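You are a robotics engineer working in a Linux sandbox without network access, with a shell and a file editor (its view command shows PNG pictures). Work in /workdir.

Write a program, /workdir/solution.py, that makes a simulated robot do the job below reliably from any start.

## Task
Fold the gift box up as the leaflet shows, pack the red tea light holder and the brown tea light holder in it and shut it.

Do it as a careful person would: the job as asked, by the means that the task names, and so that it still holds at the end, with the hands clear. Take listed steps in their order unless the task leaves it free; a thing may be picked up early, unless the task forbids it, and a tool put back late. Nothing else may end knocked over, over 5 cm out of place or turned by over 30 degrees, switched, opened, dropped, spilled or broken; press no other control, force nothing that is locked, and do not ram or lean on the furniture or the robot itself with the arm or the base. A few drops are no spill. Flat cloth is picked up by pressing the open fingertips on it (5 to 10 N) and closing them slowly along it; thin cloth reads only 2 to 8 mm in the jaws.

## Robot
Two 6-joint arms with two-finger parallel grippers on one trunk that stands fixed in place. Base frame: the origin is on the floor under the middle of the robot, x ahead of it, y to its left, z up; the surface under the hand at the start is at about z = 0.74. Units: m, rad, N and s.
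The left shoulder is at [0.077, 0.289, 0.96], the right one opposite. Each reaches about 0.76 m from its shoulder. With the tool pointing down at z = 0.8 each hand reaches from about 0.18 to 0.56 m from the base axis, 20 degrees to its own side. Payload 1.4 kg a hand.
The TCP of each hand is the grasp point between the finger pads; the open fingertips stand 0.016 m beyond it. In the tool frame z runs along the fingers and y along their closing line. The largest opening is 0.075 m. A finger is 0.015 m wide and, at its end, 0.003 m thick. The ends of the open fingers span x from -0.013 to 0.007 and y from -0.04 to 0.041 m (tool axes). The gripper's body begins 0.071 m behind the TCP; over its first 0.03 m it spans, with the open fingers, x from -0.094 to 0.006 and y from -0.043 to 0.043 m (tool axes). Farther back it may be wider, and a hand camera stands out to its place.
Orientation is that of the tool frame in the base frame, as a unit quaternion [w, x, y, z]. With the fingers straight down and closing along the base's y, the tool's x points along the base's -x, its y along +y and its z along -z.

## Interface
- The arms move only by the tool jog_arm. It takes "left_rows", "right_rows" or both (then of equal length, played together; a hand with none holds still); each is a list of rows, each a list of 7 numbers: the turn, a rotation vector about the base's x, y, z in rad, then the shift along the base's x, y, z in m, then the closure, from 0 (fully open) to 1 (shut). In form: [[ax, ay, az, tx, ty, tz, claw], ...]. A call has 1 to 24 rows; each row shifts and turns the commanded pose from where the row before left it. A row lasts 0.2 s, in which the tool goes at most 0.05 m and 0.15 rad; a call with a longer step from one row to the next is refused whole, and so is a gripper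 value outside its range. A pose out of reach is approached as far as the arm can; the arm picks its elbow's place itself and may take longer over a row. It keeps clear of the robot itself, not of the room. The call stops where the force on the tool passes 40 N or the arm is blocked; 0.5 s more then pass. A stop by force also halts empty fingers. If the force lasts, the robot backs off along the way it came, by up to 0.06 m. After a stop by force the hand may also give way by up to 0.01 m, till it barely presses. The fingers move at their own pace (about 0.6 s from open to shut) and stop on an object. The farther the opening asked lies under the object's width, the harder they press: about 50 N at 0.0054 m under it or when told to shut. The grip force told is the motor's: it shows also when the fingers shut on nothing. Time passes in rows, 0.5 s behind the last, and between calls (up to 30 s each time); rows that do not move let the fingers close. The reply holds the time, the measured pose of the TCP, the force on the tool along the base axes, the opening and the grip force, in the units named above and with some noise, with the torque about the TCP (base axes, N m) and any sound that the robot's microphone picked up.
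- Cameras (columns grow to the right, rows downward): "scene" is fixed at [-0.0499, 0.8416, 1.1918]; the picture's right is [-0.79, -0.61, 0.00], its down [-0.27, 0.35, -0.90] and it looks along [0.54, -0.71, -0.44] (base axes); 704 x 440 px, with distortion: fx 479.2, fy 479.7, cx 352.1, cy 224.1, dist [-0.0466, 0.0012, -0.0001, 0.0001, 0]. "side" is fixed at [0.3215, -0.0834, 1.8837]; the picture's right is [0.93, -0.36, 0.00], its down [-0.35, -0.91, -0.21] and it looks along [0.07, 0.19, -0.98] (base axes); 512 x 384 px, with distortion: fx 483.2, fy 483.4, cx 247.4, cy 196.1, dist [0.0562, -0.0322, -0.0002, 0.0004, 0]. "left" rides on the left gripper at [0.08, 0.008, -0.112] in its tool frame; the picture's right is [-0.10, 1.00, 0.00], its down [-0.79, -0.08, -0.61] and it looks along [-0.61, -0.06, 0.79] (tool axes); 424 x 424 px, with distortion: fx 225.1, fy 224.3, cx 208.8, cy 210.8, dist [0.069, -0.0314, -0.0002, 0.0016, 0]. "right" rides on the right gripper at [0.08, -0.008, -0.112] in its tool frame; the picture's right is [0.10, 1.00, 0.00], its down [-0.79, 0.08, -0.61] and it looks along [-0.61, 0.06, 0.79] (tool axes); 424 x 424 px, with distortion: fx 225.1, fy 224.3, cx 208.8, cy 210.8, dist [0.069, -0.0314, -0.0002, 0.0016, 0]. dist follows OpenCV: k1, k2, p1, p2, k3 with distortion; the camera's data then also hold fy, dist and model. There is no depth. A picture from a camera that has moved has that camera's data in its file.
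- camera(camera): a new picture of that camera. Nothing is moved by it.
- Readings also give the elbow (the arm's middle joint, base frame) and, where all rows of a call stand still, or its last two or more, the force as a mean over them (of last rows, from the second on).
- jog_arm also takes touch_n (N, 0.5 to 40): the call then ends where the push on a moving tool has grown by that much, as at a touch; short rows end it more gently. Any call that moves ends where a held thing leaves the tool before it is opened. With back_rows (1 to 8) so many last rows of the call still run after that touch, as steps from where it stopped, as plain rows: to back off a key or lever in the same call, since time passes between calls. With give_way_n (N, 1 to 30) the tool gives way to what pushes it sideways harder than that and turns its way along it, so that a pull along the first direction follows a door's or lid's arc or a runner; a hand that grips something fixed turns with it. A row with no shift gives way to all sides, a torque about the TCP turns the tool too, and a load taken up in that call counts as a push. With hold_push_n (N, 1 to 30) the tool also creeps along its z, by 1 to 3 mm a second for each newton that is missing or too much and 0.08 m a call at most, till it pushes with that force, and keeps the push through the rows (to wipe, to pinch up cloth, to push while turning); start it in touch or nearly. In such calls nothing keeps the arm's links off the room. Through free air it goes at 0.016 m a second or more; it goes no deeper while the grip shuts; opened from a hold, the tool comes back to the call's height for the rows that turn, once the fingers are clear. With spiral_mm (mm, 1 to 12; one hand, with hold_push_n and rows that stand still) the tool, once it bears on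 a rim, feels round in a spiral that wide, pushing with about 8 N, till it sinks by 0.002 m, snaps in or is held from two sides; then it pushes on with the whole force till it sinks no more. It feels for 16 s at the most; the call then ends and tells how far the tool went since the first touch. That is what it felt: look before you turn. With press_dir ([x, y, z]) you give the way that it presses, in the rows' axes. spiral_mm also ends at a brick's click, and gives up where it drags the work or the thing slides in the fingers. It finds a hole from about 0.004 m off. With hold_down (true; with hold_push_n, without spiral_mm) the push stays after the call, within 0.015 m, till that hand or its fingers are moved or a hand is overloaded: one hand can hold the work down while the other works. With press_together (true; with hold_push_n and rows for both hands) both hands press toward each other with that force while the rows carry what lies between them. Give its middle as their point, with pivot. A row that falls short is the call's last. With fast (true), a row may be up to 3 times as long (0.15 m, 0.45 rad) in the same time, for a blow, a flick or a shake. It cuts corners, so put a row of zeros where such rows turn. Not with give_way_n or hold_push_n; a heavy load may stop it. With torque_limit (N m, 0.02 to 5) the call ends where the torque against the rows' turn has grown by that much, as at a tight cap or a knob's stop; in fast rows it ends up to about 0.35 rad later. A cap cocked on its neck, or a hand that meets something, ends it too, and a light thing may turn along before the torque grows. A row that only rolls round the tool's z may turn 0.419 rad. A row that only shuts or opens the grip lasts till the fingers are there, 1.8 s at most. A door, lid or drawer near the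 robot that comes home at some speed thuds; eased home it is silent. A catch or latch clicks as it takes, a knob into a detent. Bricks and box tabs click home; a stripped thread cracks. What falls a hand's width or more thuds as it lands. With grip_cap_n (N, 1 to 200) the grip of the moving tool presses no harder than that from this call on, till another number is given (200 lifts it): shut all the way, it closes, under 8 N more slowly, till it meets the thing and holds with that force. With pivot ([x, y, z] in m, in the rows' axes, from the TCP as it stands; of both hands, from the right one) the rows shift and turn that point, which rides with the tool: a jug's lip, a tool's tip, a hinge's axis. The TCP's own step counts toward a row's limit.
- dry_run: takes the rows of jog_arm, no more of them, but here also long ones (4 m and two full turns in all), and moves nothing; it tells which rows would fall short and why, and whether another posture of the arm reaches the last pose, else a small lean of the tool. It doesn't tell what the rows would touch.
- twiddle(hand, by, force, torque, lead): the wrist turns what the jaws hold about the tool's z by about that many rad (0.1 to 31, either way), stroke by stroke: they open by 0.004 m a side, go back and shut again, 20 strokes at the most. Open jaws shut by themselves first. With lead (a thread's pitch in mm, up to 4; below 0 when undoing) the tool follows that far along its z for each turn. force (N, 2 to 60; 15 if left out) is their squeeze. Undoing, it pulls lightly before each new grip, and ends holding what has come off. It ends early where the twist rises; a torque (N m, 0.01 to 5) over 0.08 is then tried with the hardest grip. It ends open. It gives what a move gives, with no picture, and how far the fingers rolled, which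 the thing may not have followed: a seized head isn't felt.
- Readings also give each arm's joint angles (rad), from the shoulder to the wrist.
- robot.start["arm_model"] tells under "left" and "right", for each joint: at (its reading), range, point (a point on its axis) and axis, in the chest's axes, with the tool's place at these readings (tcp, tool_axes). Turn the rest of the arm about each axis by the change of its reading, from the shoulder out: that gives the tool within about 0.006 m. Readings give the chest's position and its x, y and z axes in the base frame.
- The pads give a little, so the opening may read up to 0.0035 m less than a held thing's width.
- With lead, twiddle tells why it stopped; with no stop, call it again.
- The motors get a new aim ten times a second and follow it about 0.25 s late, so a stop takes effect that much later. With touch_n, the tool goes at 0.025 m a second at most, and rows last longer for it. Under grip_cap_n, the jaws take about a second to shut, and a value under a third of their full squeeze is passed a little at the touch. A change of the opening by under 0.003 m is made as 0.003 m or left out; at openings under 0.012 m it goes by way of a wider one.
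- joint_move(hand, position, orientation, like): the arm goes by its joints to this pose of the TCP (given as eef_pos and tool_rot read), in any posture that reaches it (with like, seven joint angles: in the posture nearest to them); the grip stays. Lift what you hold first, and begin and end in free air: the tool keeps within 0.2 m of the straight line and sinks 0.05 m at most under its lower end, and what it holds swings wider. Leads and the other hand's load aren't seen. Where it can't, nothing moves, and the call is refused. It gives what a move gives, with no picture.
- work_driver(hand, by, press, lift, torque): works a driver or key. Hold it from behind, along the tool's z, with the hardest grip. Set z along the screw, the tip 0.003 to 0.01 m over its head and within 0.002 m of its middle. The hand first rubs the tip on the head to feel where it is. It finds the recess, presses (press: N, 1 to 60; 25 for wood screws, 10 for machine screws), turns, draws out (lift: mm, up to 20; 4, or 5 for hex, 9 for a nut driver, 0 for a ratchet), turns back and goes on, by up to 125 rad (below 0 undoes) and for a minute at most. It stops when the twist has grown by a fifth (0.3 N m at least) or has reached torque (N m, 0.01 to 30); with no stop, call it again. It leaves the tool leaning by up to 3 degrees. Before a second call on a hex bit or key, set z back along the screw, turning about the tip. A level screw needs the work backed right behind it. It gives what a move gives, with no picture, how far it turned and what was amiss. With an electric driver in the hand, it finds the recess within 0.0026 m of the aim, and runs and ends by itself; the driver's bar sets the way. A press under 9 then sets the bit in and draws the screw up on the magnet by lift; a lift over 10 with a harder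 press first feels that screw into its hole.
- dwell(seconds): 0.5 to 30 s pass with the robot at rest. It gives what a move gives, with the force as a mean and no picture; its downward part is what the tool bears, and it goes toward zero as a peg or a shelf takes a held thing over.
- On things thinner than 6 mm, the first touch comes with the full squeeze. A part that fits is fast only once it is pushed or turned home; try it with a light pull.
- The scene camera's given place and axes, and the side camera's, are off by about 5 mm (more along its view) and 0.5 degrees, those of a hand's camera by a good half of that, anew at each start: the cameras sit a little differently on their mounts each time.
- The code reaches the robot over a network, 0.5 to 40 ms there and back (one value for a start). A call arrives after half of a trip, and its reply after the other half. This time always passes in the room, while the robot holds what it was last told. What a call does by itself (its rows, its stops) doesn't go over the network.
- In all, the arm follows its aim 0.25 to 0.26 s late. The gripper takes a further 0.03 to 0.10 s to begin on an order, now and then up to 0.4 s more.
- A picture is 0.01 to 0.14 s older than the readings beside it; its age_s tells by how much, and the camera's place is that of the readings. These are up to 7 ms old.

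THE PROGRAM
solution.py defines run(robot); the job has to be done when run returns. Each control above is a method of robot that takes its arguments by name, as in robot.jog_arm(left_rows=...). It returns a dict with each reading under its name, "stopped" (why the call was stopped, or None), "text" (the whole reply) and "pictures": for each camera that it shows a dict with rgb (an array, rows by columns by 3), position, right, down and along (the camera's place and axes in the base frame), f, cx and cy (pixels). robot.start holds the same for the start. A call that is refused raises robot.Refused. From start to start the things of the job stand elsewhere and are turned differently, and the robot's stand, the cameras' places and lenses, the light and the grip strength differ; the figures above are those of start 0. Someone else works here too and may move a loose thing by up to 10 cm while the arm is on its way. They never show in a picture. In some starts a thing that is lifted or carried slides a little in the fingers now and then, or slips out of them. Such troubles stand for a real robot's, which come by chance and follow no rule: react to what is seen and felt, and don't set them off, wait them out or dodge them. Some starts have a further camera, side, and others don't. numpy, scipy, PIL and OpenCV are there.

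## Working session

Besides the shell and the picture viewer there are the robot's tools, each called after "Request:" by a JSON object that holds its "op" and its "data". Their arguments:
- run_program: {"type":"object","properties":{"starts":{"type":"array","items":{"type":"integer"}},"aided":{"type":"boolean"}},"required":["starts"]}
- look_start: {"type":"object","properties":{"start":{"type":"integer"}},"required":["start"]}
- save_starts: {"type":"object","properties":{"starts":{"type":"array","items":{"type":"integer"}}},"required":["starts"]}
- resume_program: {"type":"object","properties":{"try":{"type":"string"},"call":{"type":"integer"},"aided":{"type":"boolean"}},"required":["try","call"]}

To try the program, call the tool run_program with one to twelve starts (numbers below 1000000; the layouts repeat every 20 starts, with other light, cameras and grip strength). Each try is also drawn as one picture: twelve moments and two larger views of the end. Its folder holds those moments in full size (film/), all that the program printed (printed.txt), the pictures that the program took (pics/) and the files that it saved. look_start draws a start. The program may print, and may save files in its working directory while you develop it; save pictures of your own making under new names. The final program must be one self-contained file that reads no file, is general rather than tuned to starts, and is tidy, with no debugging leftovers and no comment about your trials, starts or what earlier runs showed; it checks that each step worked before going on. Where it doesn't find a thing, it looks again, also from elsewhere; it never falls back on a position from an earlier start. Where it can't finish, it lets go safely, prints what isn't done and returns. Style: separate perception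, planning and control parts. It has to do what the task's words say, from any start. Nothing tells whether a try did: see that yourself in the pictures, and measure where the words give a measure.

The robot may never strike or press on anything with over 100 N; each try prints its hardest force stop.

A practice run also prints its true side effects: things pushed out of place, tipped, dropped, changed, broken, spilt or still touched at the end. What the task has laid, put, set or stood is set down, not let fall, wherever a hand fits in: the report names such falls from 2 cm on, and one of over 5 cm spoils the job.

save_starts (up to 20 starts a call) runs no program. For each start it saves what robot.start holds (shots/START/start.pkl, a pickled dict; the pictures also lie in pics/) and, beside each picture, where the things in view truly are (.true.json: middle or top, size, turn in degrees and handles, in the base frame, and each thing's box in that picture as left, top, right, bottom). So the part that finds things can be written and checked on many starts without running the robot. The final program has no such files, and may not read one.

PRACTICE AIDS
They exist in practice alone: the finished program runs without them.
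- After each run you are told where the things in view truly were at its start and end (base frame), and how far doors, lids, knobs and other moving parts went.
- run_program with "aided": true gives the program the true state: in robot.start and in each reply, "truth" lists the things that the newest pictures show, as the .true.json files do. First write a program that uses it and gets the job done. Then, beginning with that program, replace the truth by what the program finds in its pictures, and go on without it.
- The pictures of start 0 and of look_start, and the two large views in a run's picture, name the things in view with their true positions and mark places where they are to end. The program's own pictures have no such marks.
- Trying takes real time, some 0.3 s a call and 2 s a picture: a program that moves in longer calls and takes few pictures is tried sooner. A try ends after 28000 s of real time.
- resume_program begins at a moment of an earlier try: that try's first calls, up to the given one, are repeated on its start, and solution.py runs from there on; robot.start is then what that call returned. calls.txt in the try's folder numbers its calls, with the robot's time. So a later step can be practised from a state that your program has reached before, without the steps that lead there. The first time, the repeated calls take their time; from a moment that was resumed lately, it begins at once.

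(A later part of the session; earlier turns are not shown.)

Request:
{"op": "run_program", "data": {"starts": [120,121,122,123,124,125,126,127,128,129]}}

```text
start 120: the program ran to its end; ended at 1993 s after 760 calls; force stops 0; side effects: none; picture: runs/101_start120/film.png
truly, at the start (base frame, m): gift box middle [0.386, 0.145, 0.741], turned 23.0 degrees; tea light holder middle [0.436, -0.12, 0.749], turned 142.0 degrees; gift box inside top [0.385, 0.147, 0.743], turned 23.0 degrees; tea light holder middle [0.593, -0.068, 0.749], turned -109.0 degrees; gift box back wall middle [0.344, 0.242, 0.741], turned to -0.0 degrees (shut 90.0, open 0.0); gift box left side middle [0.284, 0.101, 0.741], turned to 0.0 degrees (shut 90.0, open 0.0); gift box left back ear middle [0.243, 0.198, 0.741], turned to 0.0 degrees (shut 90.0, open 0.0); gift box right side middle [0.487, 0.189, 0.741], turned to 0.0 degrees (shut 90.0, open 0.0); gift box right back ear middle [0.445, 0.285, 0.741], turned to 0.0 degrees (shut 90.0, open 0.0); gift box front wall middle [0.427, 0.048, 0.741], turned to -0.0 degrees (shut 90.0, open 0.0); mill foot middle [0.505, -0.458, 0.827], turned -90.0 degrees; mill collar middle [0.355, -0.338, 0.748], turned -90.0 degrees; gift box lid middle [0.304, 0.335, 0.741], turned to -0.0 degrees (shut 90.0, open 0.0); gift box wall top middle [0.438, 0.023, 0.741], turned to -0.0 degrees (shut 90.0, open 0.0); gift box left front ear middle [0.326, 0.003, 0.741], turned to -0.0 degrees (shut 90.0, open 0.0); gift box left lid wing middle [0.211, 0.298, 0.741], turned to 0.0 degrees (shut 90.0, open 0.0)
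truly, at the end (base frame, m): gift box middle [0.416, 0.102, 0.741], turned 2.0 degrees; tea light holder middle [0.377, 0.101, 0.752], turned 143.0 degrees; gift box inside top [0.416, 0.104, 0.743], turned 2.0 degrees; tea light holder middle [0.459, 0.107, 0.752], turned 162.0 degrees; pyramid post middle [0.39, 0.592, 0.8], turned -90.0 degrees; turned tree middle [0.295, 0.627, 0.765], turned -90.0 degrees; pyramid post middle [0.39, 0.652, 0.8], turned -90.0 degrees; turned tree middle [0.295, 0.687, 0.765], turned -90.0 degrees; pyramid post middle [0.39, 0.712, 0.8], turned -90.0 degrees; mill collar middle [0.355, -0.338, 0.748], turned -90.0 degrees; turned tree middle [0.295, 0.747, 0.765], turned -90.0 degrees; mill foot middle [0.505, -0.458, 0.827], turned -90.0 degrees; pyramid post middle [0.39, 0.772, 0.8], turned -90.0 degrees; mill barrel middle [0.49, -0.663, 0.775], turned -90.0 degrees; top cross middle [0.492, 0.642, 0.745], turned -90.0 degrees; mill knob middle [0.455, -0.338, 0.75], turned -90.0 degrees
truly, parts that move: gift box back wall turns from 90 (shut) to 0 (open) degrees: -0 at the start, -1.6 to 90.5 on the way, 90.3 at the end; gift box left side turns from 90 (shut) to 0 (open) degrees: 0 at the start, 0 to 145.9 on the way, 89.3 at the end; gift box left back ear turns from 90 (shut) to 0 (open) degrees: 0 at the start, -27.3 to 138.7 on the way, 89.8 at the end; gift box right side turns from 90 (shut) to 0 (open) degrees: 0 at the start, 0 to 149.2 on the way, 89.3 at the end; gift box right back ear turns from 90 (shut) to 0 (open) degrees: 0 at the start, -39.2 to 139.3 on the way, 89.8 at the end; gift box front wall turns from 90 (shut) to 0 (open) degrees: -0 at the start, -0.1 to 90.7 on the way, 89.4 at the end;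 gift box lid turns from 90 (shut) to 0 (open) degrees: -0 at the start, -0.3 to 91.2 on the way, 91.2 at the end; gift box wall top turns from 90 (shut) to 0 (open) degrees: -0 at the start, -0 to 106.4 on the way, 91 at the end
solution.py:59: RuntimeWarning: invalid value encountered in matmul
  return (matrix @ np.asarray(v, float)[..., None])[..., 0]
solution.py:1017: RuntimeWarning: invalid value encountered in matmul
  return Aim(motion @ self.pose, self.opening, rotate(motion[:3, :3], self.force), self.point)
The box is folded, packed and shut.

start 121: the program ran to its end; ended at 2416 s after 932 calls; force stops 2, the hardest at 40 N; side effects: none; picture: runs/101_start121/film.png
truly, at the start (base frame, m): gift box middle [0.297, 0.159, 0.741], turned 23.0 degrees; tea light holder middle [0.224, -0.11, 0.749], turned -166.0 degrees; gift box inside top [0.297, 0.161, 0.743], turned 23.0 degrees; tea light holder middle [0.432, -0.137, 0.749], turned 95.0 degrees; gift box leaflet middle [0.527, 0.166, 0.887], turned -91.0 degrees; gift box inner wall middle [0.36, 0.012, 0.741], turned to 0.0 degrees (shut 90.0, open 0.0); gift box left side middle [0.195, 0.116, 0.741], turned to 0.0 degrees (shut 90.0, open 0.0); gift box front wall middle [0.338, 0.062, 0.741], turned to -0.0 degrees (shut 90.0, open 0.0); gift box back wall middle [0.256, 0.257, 0.741], turned to -0.0 degrees (shut 90.0, open 0.0); gift box left front ear middle [0.237, 0.017, 0.741], turned to -0.0 degrees (shut 90.0, open 0.0); gift box right side middle [0.399, 0.203, 0.741], turned to 0.0 degrees (shut 90.0, open 0.0); gift box wall top middle [0.349, 0.037, 0.741], turned to -0.0 degrees (shut 90.0, open 0.0); mill head middle [0.335, -0.293, 0.759],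 turned -90.0 degrees; gift box left back ear middle [0.155, 0.213, 0.741], turned to 0.0 degrees (shut 90.0, open 0.0); gift box right front ear middle [0.441, 0.104, 0.741], turned to -0.0 degrees (shut 90.0, open 0.0); gift box right back ear middle [0.358, 0.299, 0.741], turned to 0.0 degrees (shut 90.0, open 0.0)
truly, at the end (base frame, m): gift box middle [0.342, 0.002, 0.741], turned 1.0 degrees; tea light holder middle [0.303, 0.002, 0.752], turned -167.0 degrees; gift box inside top [0.342, 0.004, 0.743], turned 1.0 degrees; pyramid post middle [0.29, 0.542, 0.8], turned -90.0 degrees; pyramid post middle [0.29, 0.602, 0.8], turned -90.0 degrees; turned tree middle [0.195, 0.577, 0.765], turned -90.0 degrees; pyramid post middle [0.29, 0.662, 0.8], turned -90.0 degrees; turned tree middle [0.195, 0.637, 0.765], turned -90.0 degrees; mill collar middle [0.255, -0.388, 0.748], turned -90.0 degrees; mill foot middle [0.405, -0.508, 0.827], turned -90.0 degrees; pyramid post middle [0.29, 0.722, 0.8], turned -90.0 degrees; mill knob middle [0.355, -0.388, 0.75], turned -90.0 degrees; top cross middle [0.392, 0.592, 0.745], turned -90.0 degrees; pepper mill leaflet middle [0.533, -0.508, 0.887], turned -90.0 degrees; maple band middle [0.225, -0.293, 0.746], turned -90.0 degrees; mill barrel middle [0.39, -0.713, 0.775], turned -90.0 degrees
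truly, parts that move: gift box inner wall turns from 90 (shut) to 0 (open) degrees: 0 at the start, 0 to 109.3 on the way, 86.5 at the end; gift box left side turns from 90 (shut) to 0 (open) degrees: 0 at the start, 0 to 145.8 on the way, 89.5 at the end; gift box front wall turns from 90 (shut) to 0 (open) degrees: -0 at the start, -0.2 to 90.7 on the way, 89.4 at the end; gift box back wall turns from 90 (shut) to 0 (open) degrees: -0 at the start, -0.8 to 90.5 on the way, 87.4 at the end; gift box left front ear turns from 90 (shut) to 0 (open) degrees: -0 at the start, -27.1 to 139.6 on the way, 89.6 at the end; gift box right side turns from 90 (shut) to 0 (open) degrees: 0 at the start, 0 to 149.2 on the way, 89.5 at the end; gift box wall top turns from 90 (shut) to 0 (open) degrees: -0 at the start, -0 to 110.6 on the way, 92.6 at the end; gift box left back ear turns from 90 (shut) to 0 (open) degrees: 0 at the start, -27 to 139.9 on the way, 89.4 at the end
The box is folded, packed and shut.

start 122: the program ran to its end; ended at 2378 s after 924 calls; force stops 0; side effects: none; picture: runs/101_start122/film.png
truly, at the start (base frame, m): gift box middle [0.336, 0.161, 0.741], turned -8.0 degrees; tea light holder middle [0.25, -0.086, 0.749], turned 34.0 degrees; gift box inside top [0.336, 0.163, 0.743], turned -8.0 degrees; tea light holder middle [0.476, -0.152, 0.749], turned 171.0 degrees; mill collar middle [0.305, -0.338, 0.748], turned -90.0 degrees; mill foot middle [0.455, -0.458, 0.827], turned -90.0 degrees; mill knob middle [0.405, -0.338, 0.75], turned -90.0 degrees; gift box left front ear middle [0.211, 0.071, 0.741], turned to -0.0 degrees (shut 90.0, open 0.0); gift box left side middle [0.226, 0.177, 0.741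], turned to 0.0 degrees (shut 90.0, open 0.0); gift box front wall middle [0.321, 0.057, 0.741], turned to -0.0 degrees (shut 90.0, open 0.0); gift box wall top middle [0.317, 0.03, 0.741], turned to -0.0 degrees (shut 90.0, open 0.0); maple band middle [0.275, -0.243, 0.746], turned -90.0 degrees; gift box inner wall middle [0.313, 0.003, 0.741], turned to 0.0 degrees (shut 90.0, open 0.0); mill head middle [0.385, -0.243, 0.759], turned -90.0 degrees; pepper mill leaflet middle [0.583, -0.458, 0.887], turned -90.0 degrees; mill barrel middle [0.44, -0.663, 0.775], turned -90.0 degrees
truly, at the end (base frame, m): gift box middle [0.389, 0.083, 0.741], turned -2.0 degrees; tea light holder middle [0.344, 0.084, 0.752], turned 64.0 degrees; gift box inside top [0.389, 0.085, 0.743], turned -2.0 degrees; tea light holder middle [0.424, 0.082, 0.752], turned -129.0 degrees; pyramid post middle [0.34, 0.592, 0.8], turned -90.0 degrees; turned tree middle [0.245, 0.627, 0.765], turned -90.0 degrees; pyramid post middle [0.34, 0.652, 0.8], turned -90.0 degrees; turned tree middle [0.245, 0.687, 0.765], turned -90.0 degrees; pyramid post middle [0.34, 0.712, 0.8], turned -90.0 degrees; mill collar middle [0.305, -0.338, 0.748], turned -90.0 degrees; turned tree middle [0.245, 0.747, 0.765], turned -90.0 degrees; top cross middle [0.442, 0.642, 0.745], turned -90.0 degrees; mill foot middle [0.455, -0.458, 0.827], turned -90.0 degrees; mill barrel middle [0.44, -0.663, 0.775], turned -90.0 degrees; pyramid post middle [0.34, 0.772, 0.8], turned -90.0 degrees; mill knob middle [0.405, -0.338, 0.75], turned -90.0 degrees
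truly, parts that move: gift box left front ear turns from 90 (shut) to 0 (open) degrees: -0 at the start, -21.4 to 139.4 on the way, 89.6 at the end; gift box left side turns from 90 (shut) to 0 (open) degrees: 0 at the start, 0 to 143.7 on the way, 89.6 at the end; gift box front wall turns from 90 (shut) to 0 (open) degrees: -0 at the start, -2.9 to 90.9 on the way, 89.4 at the end; gift box wall top turns from 90 (shut) to 0 (open) degrees: -0 at the start, -0.1 to 102.5 on the way, 93.8 at the end; gift box inner wall turns from 90 (shut) to 0 (open) degrees: 0 at the start, -1.9 to 108.7 on the way, 85.4 at the end; gift box left back ear turns from 90 (shut) to 0 (open) degrees: 0 at the start, -21.4 to 138.9 on the way, 89.4 at the end; gift box back wall turns from 90 (shut) to 0 (open) degrees: -0 at the start, -1.7 to 90.5 on the way, 87.5 at the end; gift box right front ear turns from 90 (shut) to 0 (open) degrees: -0 at the start, -34.7 to 138.9 on the way, 89.6 at the end
The box is folded, packed and shut.

start 123: the program ran to its end; ended at 2208 s after 806 calls; force stops 0; side effects: none; picture: runs/101_start123/film.png
truly, at the start (base frame, m): gift box middle [0.308, -0.083, 0.741], turned -3.0 degrees; tea light holder middle [0.494, -0.187, 0.749], turned -13.0 degrees; gift box inside top [0.308, -0.081, 0.743], turned -3.0 degrees; tea light holder middle [0.284, -0.315, 0.749], turned 104.0 degrees; gift box back wall middle [0.314, 0.023, 0.741], turned to -0.0 degrees (shut 90.0, open 0.0); gift box left back ear middle [0.204, 0.029, 0.741], turned to 0.0 degrees (shut 90.0, open 0.0); gift box left side middle [0.197, -0.076, 0.741], turned to 0.0 degrees (shut 90.0, open 0.0); gift box inner wall middle [0.298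, -0.242, 0.741], turned to 0.0 degrees (shut 90.0, open 0.0); gift box wall top middle [0.3, -0.215, 0.741], turned to -0.0 degrees (shut 90.0, open 0.0); gift box front wall middle [0.301, -0.188, 0.741], turned to -0.0 degrees (shut 90.0, open 0.0); maple band middle [0.275, -0.393, 0.746], turned -90.0 degrees; gift box right back ear middle [0.424, 0.016, 0.741], turned to 0.0 degrees (shut 90.0, open 0.0); gift box right side middle [0.418, -0.089, 0.741], turned to 0.0 degrees (shut 90.0, open 0.0); gift box lid middle [0.32, 0.123, 0.741], turned to 0.0 degrees (shut 90.0, open 0.0); gift box left lid wing middle [0.22, 0.133, 0.741], turned to 0.0 degrees (shut 90.0, open 0.0); gift box left front ear middle [0.191, -0.183, 0.741], turned to -0.0 degrees (shut 90.0, open 0.0)
truly, at the end (base frame, m): gift box middle [0.39, -0.009, 0.741], turned -2.0 degrees; tea light holder middle [0.348, -0.004, 0.752], turned 47.0 degrees; gift box inside top [0.39, -0.007, 0.743], turned -2.0 degrees; tea light holder middle [0.421, -0.005, 0.752], turned -151.0 degrees; pyramid post middle [0.34, 0.502, 0.8], turned -90.0 degrees; pyramid post middle [0.34, 0.442, 0.8], turned -90.0 degrees; turned tree middle [0.245, 0.477, 0.765], turned -90.0 degrees; mill collar middle [0.305, -0.488, 0.748], turned -90.0 degrees; maple band middle [0.275, -0.393, 0.746], turned -90.0 degrees; mill knob middle [0.405, -0.488, 0.75], turned -90.0 degrees; top cross middle [0.442, 0.492, 0.745], turned -90.0 degrees; mill head middle [0.385, -0.393, 0.759], turned -90.0 degrees; mill foot middle [0.455, -0.608, 0.827], turned -90.0 degrees; pepper mill leaflet middle [0.583, -0.608, 0.887], turned -90.0 degrees; mill barrel middle [0.44, -0.813, 0.775], turned -90.0 degrees
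truly, parts that move: gift box back wall turns from 90 (shut) to 0 (open) degrees: -0 at the start, -0.9 to 90.5 on the way, 89.1 at the end; gift box left back ear turns from 90 (shut) to 0 (open) degrees: 0 at the start, -14.8 to 139.4 on the way, 89.5 at the end; gift box left side turns from 90 (shut) to 0 (open) degrees: 0 at the start, 0 to 141.6 on the way, 89.3 at the end; gift box inner wall turns from 90 (shut) to 0 (open) degrees: 0 at the start, 0 to 110.2 on the way, 88.3 at the end; gift box wall top turns from 90 (shut) to 0 (open) degrees: -0 at the start, -0.1 to 109 on the way, 90.9 at the end; gift box front wall turns from 90 (shut) to 0 (open) degrees: -0 at the start, -0.2 to 91.3 on the way, 89.4 at the end; gift box right back ear turns from 90 (shut) to 0 (open) degrees: 0 at the start, -62.6 to 138.7 on the way, 89.5 at the end; gift box right side turns from 90 (shut) to 0 (open) degrees: 0 at the start, 0 to 155.8 on the way, 89.3 at the end
The box is folded, packed and shut.

start 124: the program ran to its end; ended at 2305 s after 884 calls; force stops 1, the hardest at 40 N; side effects: none; picture: runs/101_start124/film.png
truly, at the start (base frame, m): gift box middle [0.27, 0.182, 0.741], turned 11.0 degrees; tea light holder middle [0.357, -0.089, 0.749], turned -14.0 degrees; gift box inside top [0.27, 0.184, 0.743], turned 11.0 degrees; tea light holder middle [0.524, -0.117, 0.749], turned 139.0 degrees; pepper mill leaflet middle [0.533, -0.458, 0.887], turned -90.0 degrees; mill foot middle [0.405, -0.458, 0.827], turned -90.0 degrees; gift box right back ear middle [0.36, 0.306, 0.741], turned to 0.0 degrees (shut 90.0, open 0.0); gift box leaflet middle [0.532, 0.202, 0.887], turned -90.0 degrees; gift box back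 wall middle [0.251, 0.286, 0.741], turned to -0.0 degrees (shut 90.0, open 0.0); gift box right side middle [0.379, 0.203, 0.741], turned to 0.0 degrees (shut 90.0, open 0.0); mill knob middle [0.355, -0.338, 0.75], turned -90.0 degrees; gift box right lid wing middle [0.33, 0.406, 0.741], turned to 0.0 degrees (shut 90.0, open 0.0); gift box lid middle [0.232, 0.385, 0.741], turned to 0.0 degrees (shut 90.0, open 0.0); mill collar middle [0.255, -0.338, 0.748], turned -90.0 degrees; mill barrel middle [0.39, -0.663, 0.775], turned -90.0 degrees; gift box right front ear middle [0.399, 0.097, 0.741], turned to -0.0 degrees (shut 90.0, open 0.0)
truly, at the end (base frame, m): gift box middle [0.358, 0.068, 0.741], turned 1.0 degrees; tea light holder middle [0.316, 0.068, 0.752], turned 30.0 degrees; gift box inside top [0.358, 0.069, 0.743], turned 1.0 degrees; tea light holder middle [0.399, 0.06, 0.752], turned 153.0 degrees; pyramid post middle [0.29, 0.592, 0.8], turned -90.0 degrees; pyramid post middle [0.29, 0.652, 0.8], turned -90.0 degrees; turned tree middle [0.195, 0.627, 0.765], turned -90.0 degrees; pyramid post middle [0.29, 0.712, 0.8], turned -90.0 degrees; turned tree middle [0.195, 0.687, 0.765], turned -90.0 degrees; mill foot middle [0.405, -0.458, 0.827], turned -90.0 degrees; mill collar middle [0.255, -0.338, 0.748], turned -90.0 degrees; mill barrel middle [0.39, -0.663, 0.775], turned -90.0 degrees; top cross middle [0.392, 0.642, 0.745], turned -90.0 degrees; mill knob middle [0.355, -0.338, 0.75], turned -90.0 degrees; turned tree middle [0.195, 0.747, 0.765], turned -90.0 degrees; pepper mill leaflet middle [0.536, -0.461, 0.887], turned -91.0 degrees
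truly, parts that move: gift box right back ear turns from 90 (shut) to 0 (open) degrees: 0 at the start, -21.7 to 139.3 on the way, 89.6 at the end; gift box back wall turns from 90 (shut) to 0 (open) degrees: -0 at the start, -0.9 to 90.5 on the way, 90 at the end; gift box right side turns from 90 (shut) to 0 (open) degrees: 0 at the start, 0 to 145.5 on the way, 89.3 at the end; gift box right lid wing turns from 90 (shut) to 0 (open) degrees: 0 at the start, 0 to 164.3 on the way, 95.1 at the end; gift box lid turns from 90 (shut) to 0 (open) degrees: 0 at the start, -0.3 to 91.7 on the way, 91.7 at the end; gift box right front ear turns from 90 (shut) to 0 (open) degrees: -0 at the start, -21.4 to 139 on the way, 89.6 at the end; gift box left back ear turns from 90 (shut) to 0 (open) degrees: 0 at the start, -24.2 to 139.9 on the way, 89.6 at the end; gift box front wall turns from 90 (shut) to 0 (open) degrees: -0 at the start, -0.2 to 91.1 on the way, 89.4 at the end
The box is folded, packed and shut.

start 125: the program ran to its end; ended at 2345 s after 866 calls; force stops 0; side effects: none; picture: runs/101_start125/film.png
truly, at the start (base frame, m): gift box middle [0.285, 0.052, 0.741], turned 20.0 degrees; tea light holder middle [0.197, -0.238, 0.749], turned 79.0 degrees; gift box inside top [0.285, 0.053, 0.743], turned 20.0 degrees; tea light holder middle [0.354, -0.233, 0.749], turned 151.0 degrees; pyramid post middle [0.29, 0.442, 0.8], turned -90.0 degrees; pyramid post middle [0.29, 0.502, 0.8], turned -90.0 degrees; pyramid post middle [0.29, 0.562, 0.8], turned -90.0 degrees; turned tree middle [0.195, 0.477, 0.765], turned -90.0 degrees; gift box right lid wing middle [0.31, 0.282, 0.741], turned to 0.0 degrees (shut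 90.0, open 0.0); top cross middle [0.392, 0.492, 0.745], turned -90.0 degrees; gift box lid flap middle [0.184, 0.336, 0.741], turned to 0.0 degrees (shut 90.0, open 0.0); mill head middle [0.335, -0.393, 0.759], turned -90.0 degrees; turned tree middle [0.195, 0.537, 0.765], turned -90.0 degrees; gift box lid middle [0.216, 0.246, 0.741], turned to -0.0 degrees (shut 90.0, open 0.0); maple band middle [0.225, -0.393, 0.746], turned -90.0 degrees; pyramid post middle [0.29, 0.622, 0.8], turned -90.0 degrees
truly, at the end (base frame, m): gift box middle [0.351, -0.014, 0.741], turned -1.0 degrees; tea light holder middle [0.303, -0.008, 0.752], turned 96.0 degrees; gift box inside top [0.351, -0.012, 0.743], turned -1.0 degrees; tea light holder middle [0.384, -0.012, 0.752], turned 30.0 degrees; pyramid post middle [0.29, 0.502, 0.8], turned -90.0 degrees; pyramid post middle [0.29, 0.562, 0.8], turned -90.0 degrees; pyramid post middle [0.29, 0.442, 0.8], turned -90.0 degrees; pyramid post middle [0.29, 0.622, 0.8], turned -90.0 degrees; turned tree middle [0.195, 0.537, 0.765], turned -90.0 degrees; turned tree middle [0.195, 0.477, 0.765], turned -90.0 degrees; mill collar middle [0.255, -0.488, 0.748], turned -90.0 degrees; turned tree middle [0.195, 0.597, 0.765], turned -90.0 degrees; mill knob middle [0.355, -0.488, 0.75], turned -90.0 degrees; top cross middle [0.392, 0.492, 0.745], turned -90.0 degrees; maple band middle [0.225, -0.393, 0.746], turned -90.0 degrees; mill head middle [0.335, -0.393, 0.759], turned -90.0 degrees
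truly, parts that move: gift box right lid wing turns from 90 (shut) to 0 (open) degrees: 0 at the start, 0 to 158.8 on the way, 94.9 at the end; gift box lid flap turns from 90 (shut) to 0 (open) degrees: 0 at the start, 0 to 114.4 on the way, 86.5 at the end; gift box lid turns from 90 (shut) to 0 (open) degrees: -0 at the start, -0.3 to 93.1 on the way, 93.1 at the end; gift box left front ear turns from 90 (shut) to 0 (open) degrees: -0 at the start, -21.8 to 140 on the way, 89.6 at the end; gift box wall top turns from 90 (shut) to 0 (open) degrees: -0 at the start, -0.1 to 108.6 on the way, 91.1 at the end; gift box inner wall turns from 90 (shut) to 0 (open) degrees: 0 at the start, 0 to 110.2 on the way, 88.1 at the end; gift box back wall turns from 90 (shut) to 0 (open) degrees: -0 at the start, -1.8 to 90.5 on the way, 87.4 at the end; gift box left back ear turns from 90 (shut) to 0 (open) degrees: 0 at the start, -21.7 to 139.7 on the way, 89.4 at the end
The box is folded, packed and shut.

start 126: the program ran to its end; ended at 1253 s after 454 calls; force stops 0; side effects: gift left dust is still touched; picture: runs/101_start126/film.png
truly, at the start (base frame, m): gift box middle [0.379, 0.205, 0.741], turned 19.0 degrees; tea light holder middle [0.348, -0.036, 0.749], turned 4.0 degrees; gift box inside top [0.379, 0.206, 0.743], turned 19.0 degrees; tea light holder middle [0.361, -0.128, 0.749], turned 15.0 degrees; gift box back wall middle [0.346, 0.305, 0.741], turned to -0.0 degrees (shut 90.0, open 0.0); gift box right back ear middle [0.45, 0.339, 0.741], turned to 0.0 degrees (shut 90.0, open 0.0); gift box left back ear middle [0.241, 0.269, 0.741], turned to 0.0 degrees (shut 90.0, open 0.0); gift box right side middle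 [0.484, 0.24, 0.741], turned to 0.0 degrees (shut 90.0, open 0.0); gift box left side middle [0.274, 0.169, 0.741], turned to 0.0 degrees (shut 90.0, open 0.0); gift box lid middle [0.314, 0.4, 0.741], turned to -0.0 degrees (shut 90.0, open 0.0); gift box front wall middle [0.413, 0.104, 0.741], turned to -0.0 degrees (shut 90.0, open 0.0); gift box right lid wing middle [0.408, 0.435, 0.741], turned to 0.0 degrees (shut 90.0, open 0.0); gift box left lid wing middle [0.217, 0.371, 0.741], turned to 0.0 degrees (shut 90.0, open 0.0); gift box leaflet middle [0.626, 0.206, 0.887], turned -87.0 degrees; gift box wall top middle [0.422, 0.078, 0.741], turned to -0.0 degrees (shut 90.0, open 0.0); gift box right front ear middle [0.518, 0.138, 0.741], turned to -0.0 degrees (shut 90.0, open 0.0)
truly, at the end (base frame, m): gift box middle [0.283, 0.041, 0.76], turned 56.0 degrees; tea light holder middle [0.438, -0.04, 0.749], turned 155.0 degrees; gift box inside top [0.282, 0.042, 0.761], turned 56.0 degrees; tea light holder middle [0.361, -0.128, 0.749], turned 15.0 degrees; turned tree middle [0.295, 0.627, 0.765], turned -90.0 degrees; pyramid post middle [0.39, 0.592, 0.8], turned -90.0 degrees; pyramid post middle [0.39, 0.652, 0.8], turned -90.0 degrees; turned tree middle [0.295, 0.687, 0.765], turned -90.0 degrees; pyramid post middle [0.39, 0.712, 0.8], turned -90.0 degrees; mill collar middle [0.355, -0.338, 0.748], turned -90.0 degrees; pyramid post middle [0.39, 0.772, 0.8], turned -90.0 degrees; mill foot middle [0.505, -0.458, 0.827], turned -90.0 degrees; mill barrel middle [0.49, -0.663, 0.775], turned -90.0 degrees; top cross middle [0.492, 0.642, 0.745], turned -90.0 degrees; mill knob middle [0.455, -0.338, 0.75], turned -90.0 degrees; maple band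 middle [0.325, -0.243, 0.746], turned -90.0 degrees
truly, parts that move: gift box back wall turns from 90 (shut) to 0 (open) degrees: -0 at the start, -2.3 to 0.8 on the way, -2.3 at the end; gift box right back ear turns from 90 (shut) to 0 (open) degrees: 0 at the start, -48.9 to 137.2 on the way, 80.8 at the end; gift box left back ear turns from 90 (shut) to 0 (open) degrees: 0 at the start, -20.6 to 139.3 on the way, 82.1 at the end; gift box right side turns from 90 (shut) to 0 (open) degrees: 0 at the start, 0 to 151.7 on the way, 85.6 at the end; gift box left side turns from 90 (shut) to 0 (open) degrees: 0 at the start, 0 to 143.4 on the way, 84.9 at the end; gift box lid turns from 90 (shut) to 0 (open) degrees: -0 at the start, -2 to 0.2 on the way, -2 at the end; gift box front wall turns from 90 (shut) to 0 (open) degrees: -0 at the start, -0.1 to 52.4 on the way, 9.2 at the end; gift box right lid wing turns from 90 (shut) to 0 (open) degrees: 0 at the start, 0 to 0.2 on the way, 0.2 at the end
Could not fold the front wall up and lock it: the box was lost from sight.
Also not done: fold the far wing in, fold the near wing in, fold the flap in, raise the back wall, pack the red tea light holder, pack the brown tea light holder, shut the lid

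start 127: the program ran to its end; ended at 2585 s after 1009 calls; force stops 0; side effects: none; picture: runs/101_start127/film.png
truly, at the start (base frame, m): gift box middle [0.27, 0.169, 0.741], turned 1.0 degrees; tea light holder middle [0.193, -0.068, 0.749], turned -67.0 degrees; gift box inside top [0.27, 0.171, 0.743], turned 1.0 degrees; tea light holder middle [0.313, -0.106, 0.749], turned 39.0 degrees; gift box inner wall middle [0.272, 0.009, 0.741], turned to 0.0 degrees (shut 90.0, open 0.0); gift box wall top middle [0.271, 0.036, 0.741], turned to -0.0 degrees (shut 90.0, open 0.0); gift box front wall middle [0.271, 0.063, 0.741], turned to -0.0 degrees (shut 90.0, open 0.0); gift box right front ear middle [0.381, 0.063, 0.741], turned to -0.0 degrees (shut 90.0, open 0.0); gift box left front ear middle [0.16, 0.06, 0.741], turned to -0.0 degrees (shut 90.0, open 0.0); gift box leaflet middle [0.526, 0.208, 0.887], turned -89.0 degrees; gift box back wall middle [0.269, 0.275, 0.741], turned to -0.0 degrees (shut 90.0, open 0.0); gift box right back ear middle [0.379, 0.275, 0.741], turned to 0.0 degrees (shut 90.0, open 0.0); gift box right side middle [0.38, 0.17, 0.741], turned to 0.0 degrees (shut 90.0, open 0.0); mill head middle [0.335, -0.243, 0.759], turned -90.0 degrees; gift box lid middle [0.267, 0.375, 0.741], turned to 0.0 degrees (shut 90.0, open 0.0); gift box right lid wing middle [0.368, 0.379, 0.741], turned to 0.0 degrees (shut 90.0, open 0.0)
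truly, at the end (base frame, m): gift box middle [0.351, -0.014, 0.741], turned -3.0 degrees; tea light holder middle [0.301, -0.002, 0.752], turned 5.0 degrees; tea light holder middle [0.383, -0.01, 0.752], turned -96.0 degrees; pyramid post middle [0.29, 0.592, 0.8], turned -90.0 degrees; pyramid post middle [0.29, 0.652, 0.8], turned -90.0 degrees; pyramid post middle [0.29, 0.712, 0.8], turned -90.0 degrees; mill foot middle [0.405, -0.458, 0.827], turned -90.0 degrees; top cross middle [0.392, 0.642, 0.745], turned -90.0 degrees; mill barrel middle [0.39, -0.663, 0.775], turned -90.0 degrees; mill collar middle [0.255, -0.338, 0.748], turned -90.0 degrees; mill knob middle [0.355, -0.338, 0.75], turned -90.0 degrees; pepper mill leaflet middle [0.535, -0.478, 0.887], turned -91.0 degrees; maple band middle [0.225, -0.243, 0.746], turned -90.0 degrees; mill head middle [0.335, -0.243, 0.759], turned -90.0 degrees; turntable spindle middle [0.4, 0.792, 0.812], turned -90.0 degrees; gift box leaflet middle [0.529, 0.21, 0.887], turned -88.0 degrees
truly, parts that move: gift box inner wall turns from 90 (shut) to 0 (open) degrees: 0 at the start, -1 to 109 on the way, 86 at the end; gift box wall top turns from 90 (shut) to 0 (open) degrees: -0 at the start, -0.1 to 114.7 on the way, 93.1 at the end; gift box front wall turns from 90 (shut) to 0 (open) degrees: -0 at the start, -0.2 to 91.2 on the way, 89.4 at the end; gift box right front ear turns from 90 (shut) to 0 (open) degrees: -0 at the start, -25.9 to 139.1 on the way, 89.6 at the end; gift box left front ear turns from 90 (shut) to 0 (open) degrees: -0 at the start, -21.6 to 139.3 on the way, 89.6 at the end; gift box back wall turns from 90 (shut) to 0 (open) degrees: -0 at the start, -0.8 to 90.5 on the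 way, 87.5 at the end; gift box right back ear turns from 90 (shut) to 0 (open) degrees: 0 at the start, -25.9 to 139.3 on the way, 89.4 at the end; gift box right side turns from 90 (shut) to 0 (open) degrees: 0 at the start, 0 to 145.4 on the way, 89.6 at the end
The box is folded, packed and shut.

start 128: the program ran to its end; ended at 2773 s after 1059 calls; force stops 0; side effects: none; picture: runs/101_start128/film.png
truly, at the start (base frame, m): gift box middle [0.249, 0.188, 0.741], turned -7.0 degrees; tea light holder middle [0.288, -0.094, 0.749], turned 89.0 degrees; gift box inside top [0.25, 0.19, 0.743], turned -7.0 degrees; tea light holder middle [0.373, 0.003, 0.749], turned 103.0 degrees; gift box leaflet middle [0.531, 0.255, 0.887], turned -91.0 degrees; gift box right back ear middle [0.372, 0.279, 0.741], turned to 0.0 degrees (shut 90.0, open 0.0); mill foot middle [0.405, -0.408, 0.827], turned -90.0 degrees; gift box back wall middle [0.262, 0.293, 0.741], turned to -0.0 degrees (shut 90.0, open 0.0); gift box right side middle [0.359, 0.175, 0.741], turned to 0.0 degrees (shut 90.0, open 0.0); pepper mill leaflet middle [0.533, -0.408, 0.887], turned -90.0 degrees; mill collar middle [0.255, -0.288, 0.748], turned -90.0 degrees; mill knob middle [0.355, -0.288, 0.75], turned -90.0 degrees; gift box right lid wing middle [0.374, 0.384, 0.741], turned to 0.0 degrees (shut 90.0, open 0.0); gift box lid middle [0.274, 0.393, 0.741], turned to 0.0 degrees (shut 90.0, open 0.0); gift box left back ear middle [0.152, 0.306, 0.741], turned to 0.0 degrees (shut 90.0, open 0.0); gift box left side middle [0.14, 0.201, 0.741], turned to 0.0 degrees (shut 90.0, open 0.0)
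truly, at the end (base frame, m): gift box middle [0.362, 0.057, 0.741], turned -1.0 degrees; tea light holder middle [0.323, 0.057, 0.752], turned 115.0 degrees; gift box inside top [0.362, 0.059, 0.743], turned -1.0 degrees; tea light holder middle [0.395, 0.061, 0.752], turned -43.0 degrees; pyramid post middle [0.29, 0.642, 0.8], turned -90.0 degrees; pyramid post middle [0.29, 0.702, 0.8], turned -90.0 degrees; mill barrel middle [0.39, -0.613, 0.775], turned -90.0 degrees; turned tree middle [0.195, 0.677, 0.765], turned -90.0 degrees; mill foot middle [0.411, -0.408, 0.827], turned -99.0 degrees; pyramid post middle [0.29, 0.762, 0.8], turned -90.0 degrees; turned tree middle [0.195, 0.737, 0.765], turned -90.0 degrees; top cross middle [0.392, 0.692, 0.745], turned -90.0 degrees; mill collar middle [0.255, -0.288, 0.748], turned -90.0 degrees; pepper mill leaflet middle [0.532, -0.441, 0.887], turned -91.0 degrees; mill knob middle [0.355, -0.288, 0.75], turned -90.0 degrees; pyramid post middle [0.29, 0.822, 0.8], turned -90.0 degrees
truly, parts that move: gift box right back ear turns from 90 (shut) to 0 (open) degrees: 0 at the start, -27.9 to 139.6 on the way, 89.4 at the end; gift box back wall turns from 90 (shut) to 0 (open) degrees: -0 at the start, -1.2 to 90.5 on the way, 87.5 at the end; gift box right side turns from 90 (shut) to 0 (open) degrees: 0 at the start, 0 to 146.6 on the way, 89.6 at the end; gift box right lid wing turns from 90 (shut) to 0 (open) degrees: 0 at the start, 0 to 161.2 on the way, 96.2 at the end; gift box lid turns from 90 (shut) to 0 (open) degrees: 0 at the start, -0.3 to 94.1 on the way, 94.1 at the end; gift box left back ear turns from 90 (shut) to 0 (open) degrees: 0 at the start, -25.8 to 138.2 on the way, 89.4 at the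 end; gift box left side turns from 90 (shut) to 0 (open) degrees: 0 at the start, 0 to 145.3 on the way, 89.6 at the end; gift box front wall turns from 90 (shut) to 0 (open) degrees: -0 at the start, -0.2 to 90.7 on the way, 89.4 at the end
The box is folded, packed and shut.

start 129: the program ran to its end; ended at 2233 s after 853 calls; force stops 2, the hardest at 40 N; side effects: none; picture: runs/101_start129/film.png
truly, at the start (base frame, m): gift box middle [0.334, 0.186, 0.741], turned -8.0 degrees; tea light holder middle [0.246, -0.05, 0.749], turned -122.0 degrees; gift box inside top [0.334, 0.188, 0.743], turned -8.0 degrees; tea light holder middle [0.456, -0.096, 0.749], turned -74.0 degrees; mill collar middle [0.305, -0.338, 0.748], turned -90.0 degrees; gift box back wall middle [0.348, 0.291, 0.741], turned to -0.0 degrees (shut 90.0, open 0.0); gift box left back ear middle [0.239, 0.306, 0.741], turned to 0.0 degrees (shut 90.0, open 0.0); gift box left side middle [0.224, 0.202, 0.741], turned to 0.0 degrees (shut 90.0, open 0.0); mill knob middle [0.405, -0.338, 0.75], turned -90.0 degrees; mill foot middle [0.455, -0.458, 0.827], turned -90.0 degrees; gift box lid middle [0.362, 0.391, 0.741], turned to 0.0 degrees (shut 90.0, open 0.0); maple band middle [0.275, -0.243, 0.746], turned -90.0 degrees; gift box left lid wing middle [0.263, 0.408, 0.741], turned to 0.0 degrees (shut 90.0, open 0.0); mill head middle [0.385, -0.243, 0.759], turned -90.0 degrees; gift box right back ear middle [0.458, 0.275, 0.741], turned to 0.0 degrees (shut 90.0, open 0.0); gift box right side middle [0.443, 0.171, 0.741], turned to 0.0 degrees (shut 90.0, open 0.0)
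truly, at the end (base frame, m): gift box middle [0.411, 0.06, 0.741], turned 1.0 degrees; tea light holder middle [0.366, 0.066, 0.752], turned -152.0 degrees; gift box inside top [0.411, 0.062, 0.743], turned 1.0 degrees; tea light holder middle [0.447, 0.049, 0.752], turned 151.0 degrees; pyramid post middle [0.34, 0.592, 0.8], turned -90.0 degrees; turned tree middle [0.245, 0.627, 0.765], turned -90.0 degrees; pyramid post middle [0.34, 0.652, 0.8], turned -90.0 degrees; turned tree middle [0.245, 0.687, 0.765], turned -90.0 degrees; pyramid post middle [0.34, 0.712, 0.8], turned -90.0 degrees; mill collar middle [0.305, -0.338, 0.748], turned -90.0 degrees; mill foot middle [0.455, -0.458, 0.827], turned -90.0 degrees; turned tree middle [0.245, 0.747, 0.765], turned -90.0 degrees; mill barrel middle [0.44, -0.663, 0.775], turned -90.0 degrees; top cross middle [0.442, 0.642, 0.745], turned -90.0 degrees; mill knob middle [0.405, -0.338, 0.75], turned -90.0 degrees; pyramid post middle [0.34, 0.772, 0.8], turned -90.0 degrees
truly, parts that move: gift box back wall turns from 90 (shut) to 0 (open) degrees: -0 at the start, -0.5 to 90.5 on the way, 88.1 at the end; gift box left back ear turns from 90 (shut) to 0 (open) degrees: 0 at the start, -26.2 to 139.1 on the way, 89.4 at the end; gift box left side turns from 90 (shut) to 0 (open) degrees: 0 at the start, 0 to 145.5 on the way, 89.5 at the end; gift box lid turns from 90 (shut) to 0 (open) degrees: 0 at the start, -0.3 to 94 on the way, 94 at the end; gift box left lid wing turns from 90 (shut) to 0 (open) degrees: 0 at the start, 0 to 156.3 on the way, 93.5 at the end; gift box right back ear turns from 90 (shut) to 0 (open) degrees: 0 at the start, -27.9 to 139.4 on the way, 89.4 at the end; gift box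 right side turns from 90 (shut) to 0 (open) degrees: 0 at the start, 0 to 146.4 on the way, 89.5 at the end; gift box front wall turns from 90 (shut) to 0 (open) degrees: -0 at the start, -0.1 to 91 on the way, 89.4 at the end
The box is folded, packed and shut.
```

View /workdir/runs/101_start126/film.png

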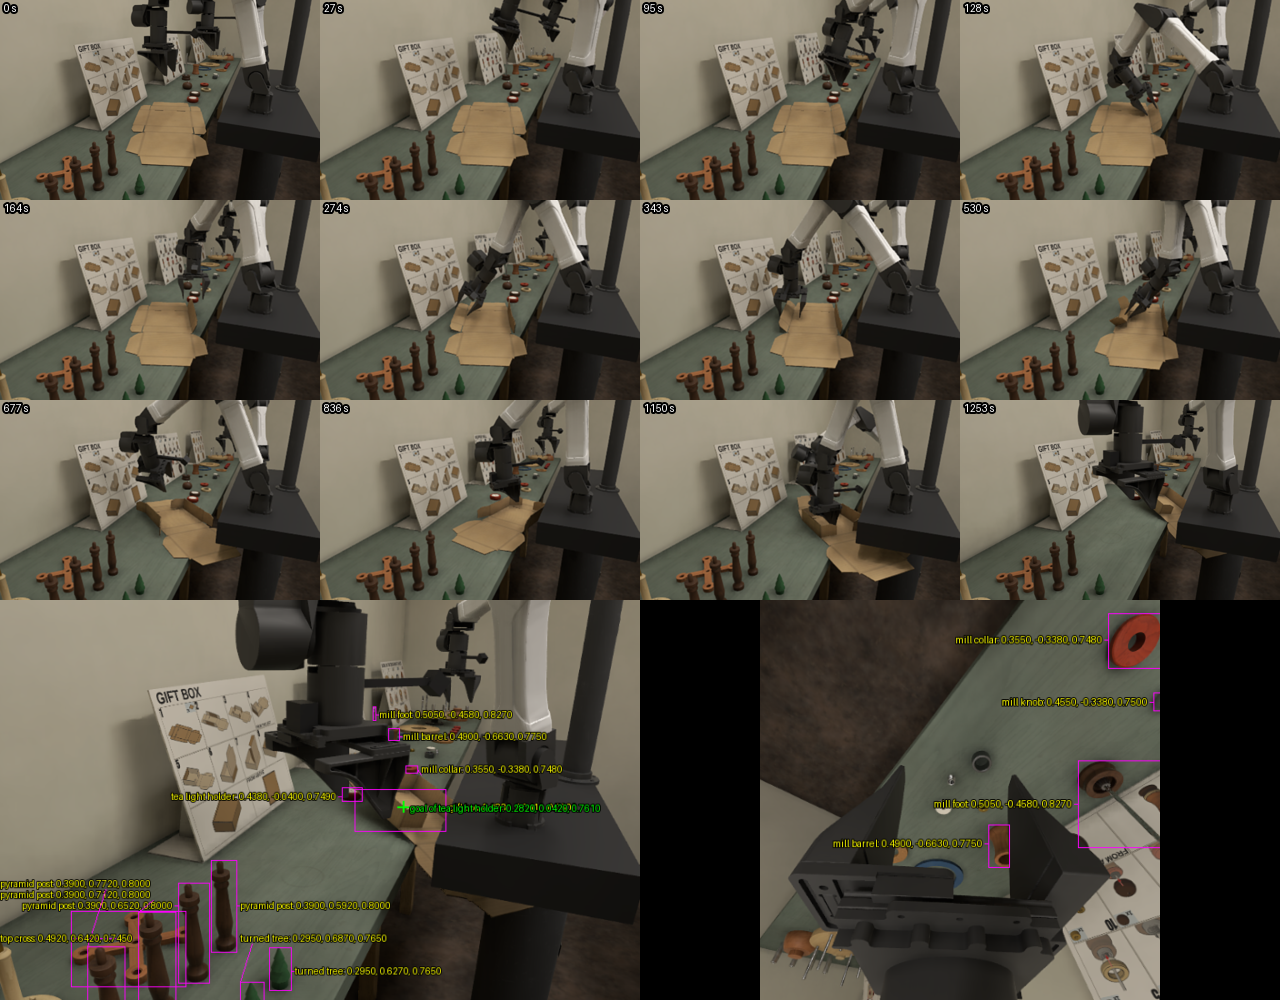

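```bash
cd /workdir; ls runs/101_start126 runs/101_start126/film; ls runs/101_start126/pics | grep png | sort -n | tail -30 | tr '\n' ' '; tail -75 runs/101_start126/calls.txt | awk '{printf "%s:%s:%s ", $1,$2,substr($4,1,3)}'
```

```text
runs/101_start126:
calls.txt
film
film.png
pics
printed.txt
solution.py

runs/101_start126/film:
00_0s.png
01_27s.png
02_95s.png
03_128s.png
04_164s.png
05_274s.png
06_343s.png
07_530s.png
08_677s.png
09_836s.png
10_1150s.png
11_1253s.png
311_left.png 313_left.png 316_left.png 319_left.png 332_right.png 335_left.png 345_left.png 349_left.png 354_right.png 368_left.png 370_left.png 372_left.png 380_left.png 385_right.png 392_left.png 408_left.png 410_left.png 413_right.png 420_left.png 434_left.png 436_left.png 438_left.png 447_left.png 449_left.png 455_right.png 486_left.png 490_left.png 493_right.png 495_left.png 498_left.png 380:1034.8:jog 381:1060.4:dwe 382:1062.9:jog 383:1066.1:jog 384:1067.8:jog 385:1069.3:jog 386:1074.8:jog 387:1077.8:jog 388:1077.8:cam 389:1081.2:jog 390:1081.2:cam 391:1089.1:jog 392:1089.2:cam 393:1090.7:jog 394:1091.5:jog 395:1093.0:jog 396:1094.8:jog 397:1099.0:jog 398:1101.3:jog 399:1104.5:jog 400:1104.5:cam 401:1112.4:jog 402:1112.4:cam 403:1113.8:jog 404:1114.9:jog 405:1116.1:jog 406:1121.6:jog 407:1123.4:jog 408:1123.4:cam 409:1125.0:jog 410:1125.7:jog 411:1126.6:jog 412:1127.9:jog 413:1128.7:jog 414:1129.4:jog 415:1131.0:jog 416:1131.7:jog 417:1133.5:jog 418:1135.2:jog 419:1136.8:jog 420:1138.1:jog 421:1139.3:jog 422:1147.8:dwe 423:1150.2:jog 424:1151.3:jog 425:1152.5:jog 426:1153.4:jog 427:1154.2:jog 428:1154.9:jog 429:1157.1:jog 430:1158.5:jog 431:1159.6:jog 432:1162.7:jog 433:1166.1:jog 434:1196.6:dwe 435:1198.8:jog 436:1201.3:jog 437:1204.3:jog 438:1204.3:cam 439:1212.6:jog 440:1215.5:jog 441:1215.5:cam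 442:1221.2:jog 443:1226.0:jog 444:1226.0:cam 445:1231.0:jog 446:1231.0:cam 447:1238.7:jog 448:1241.6:jog 449:1241.7:cam 450:1245.7:jog 451:1246.9:jog 452:1250.0:jog 453:1251.7:jog 454:1252.9:jog 
```

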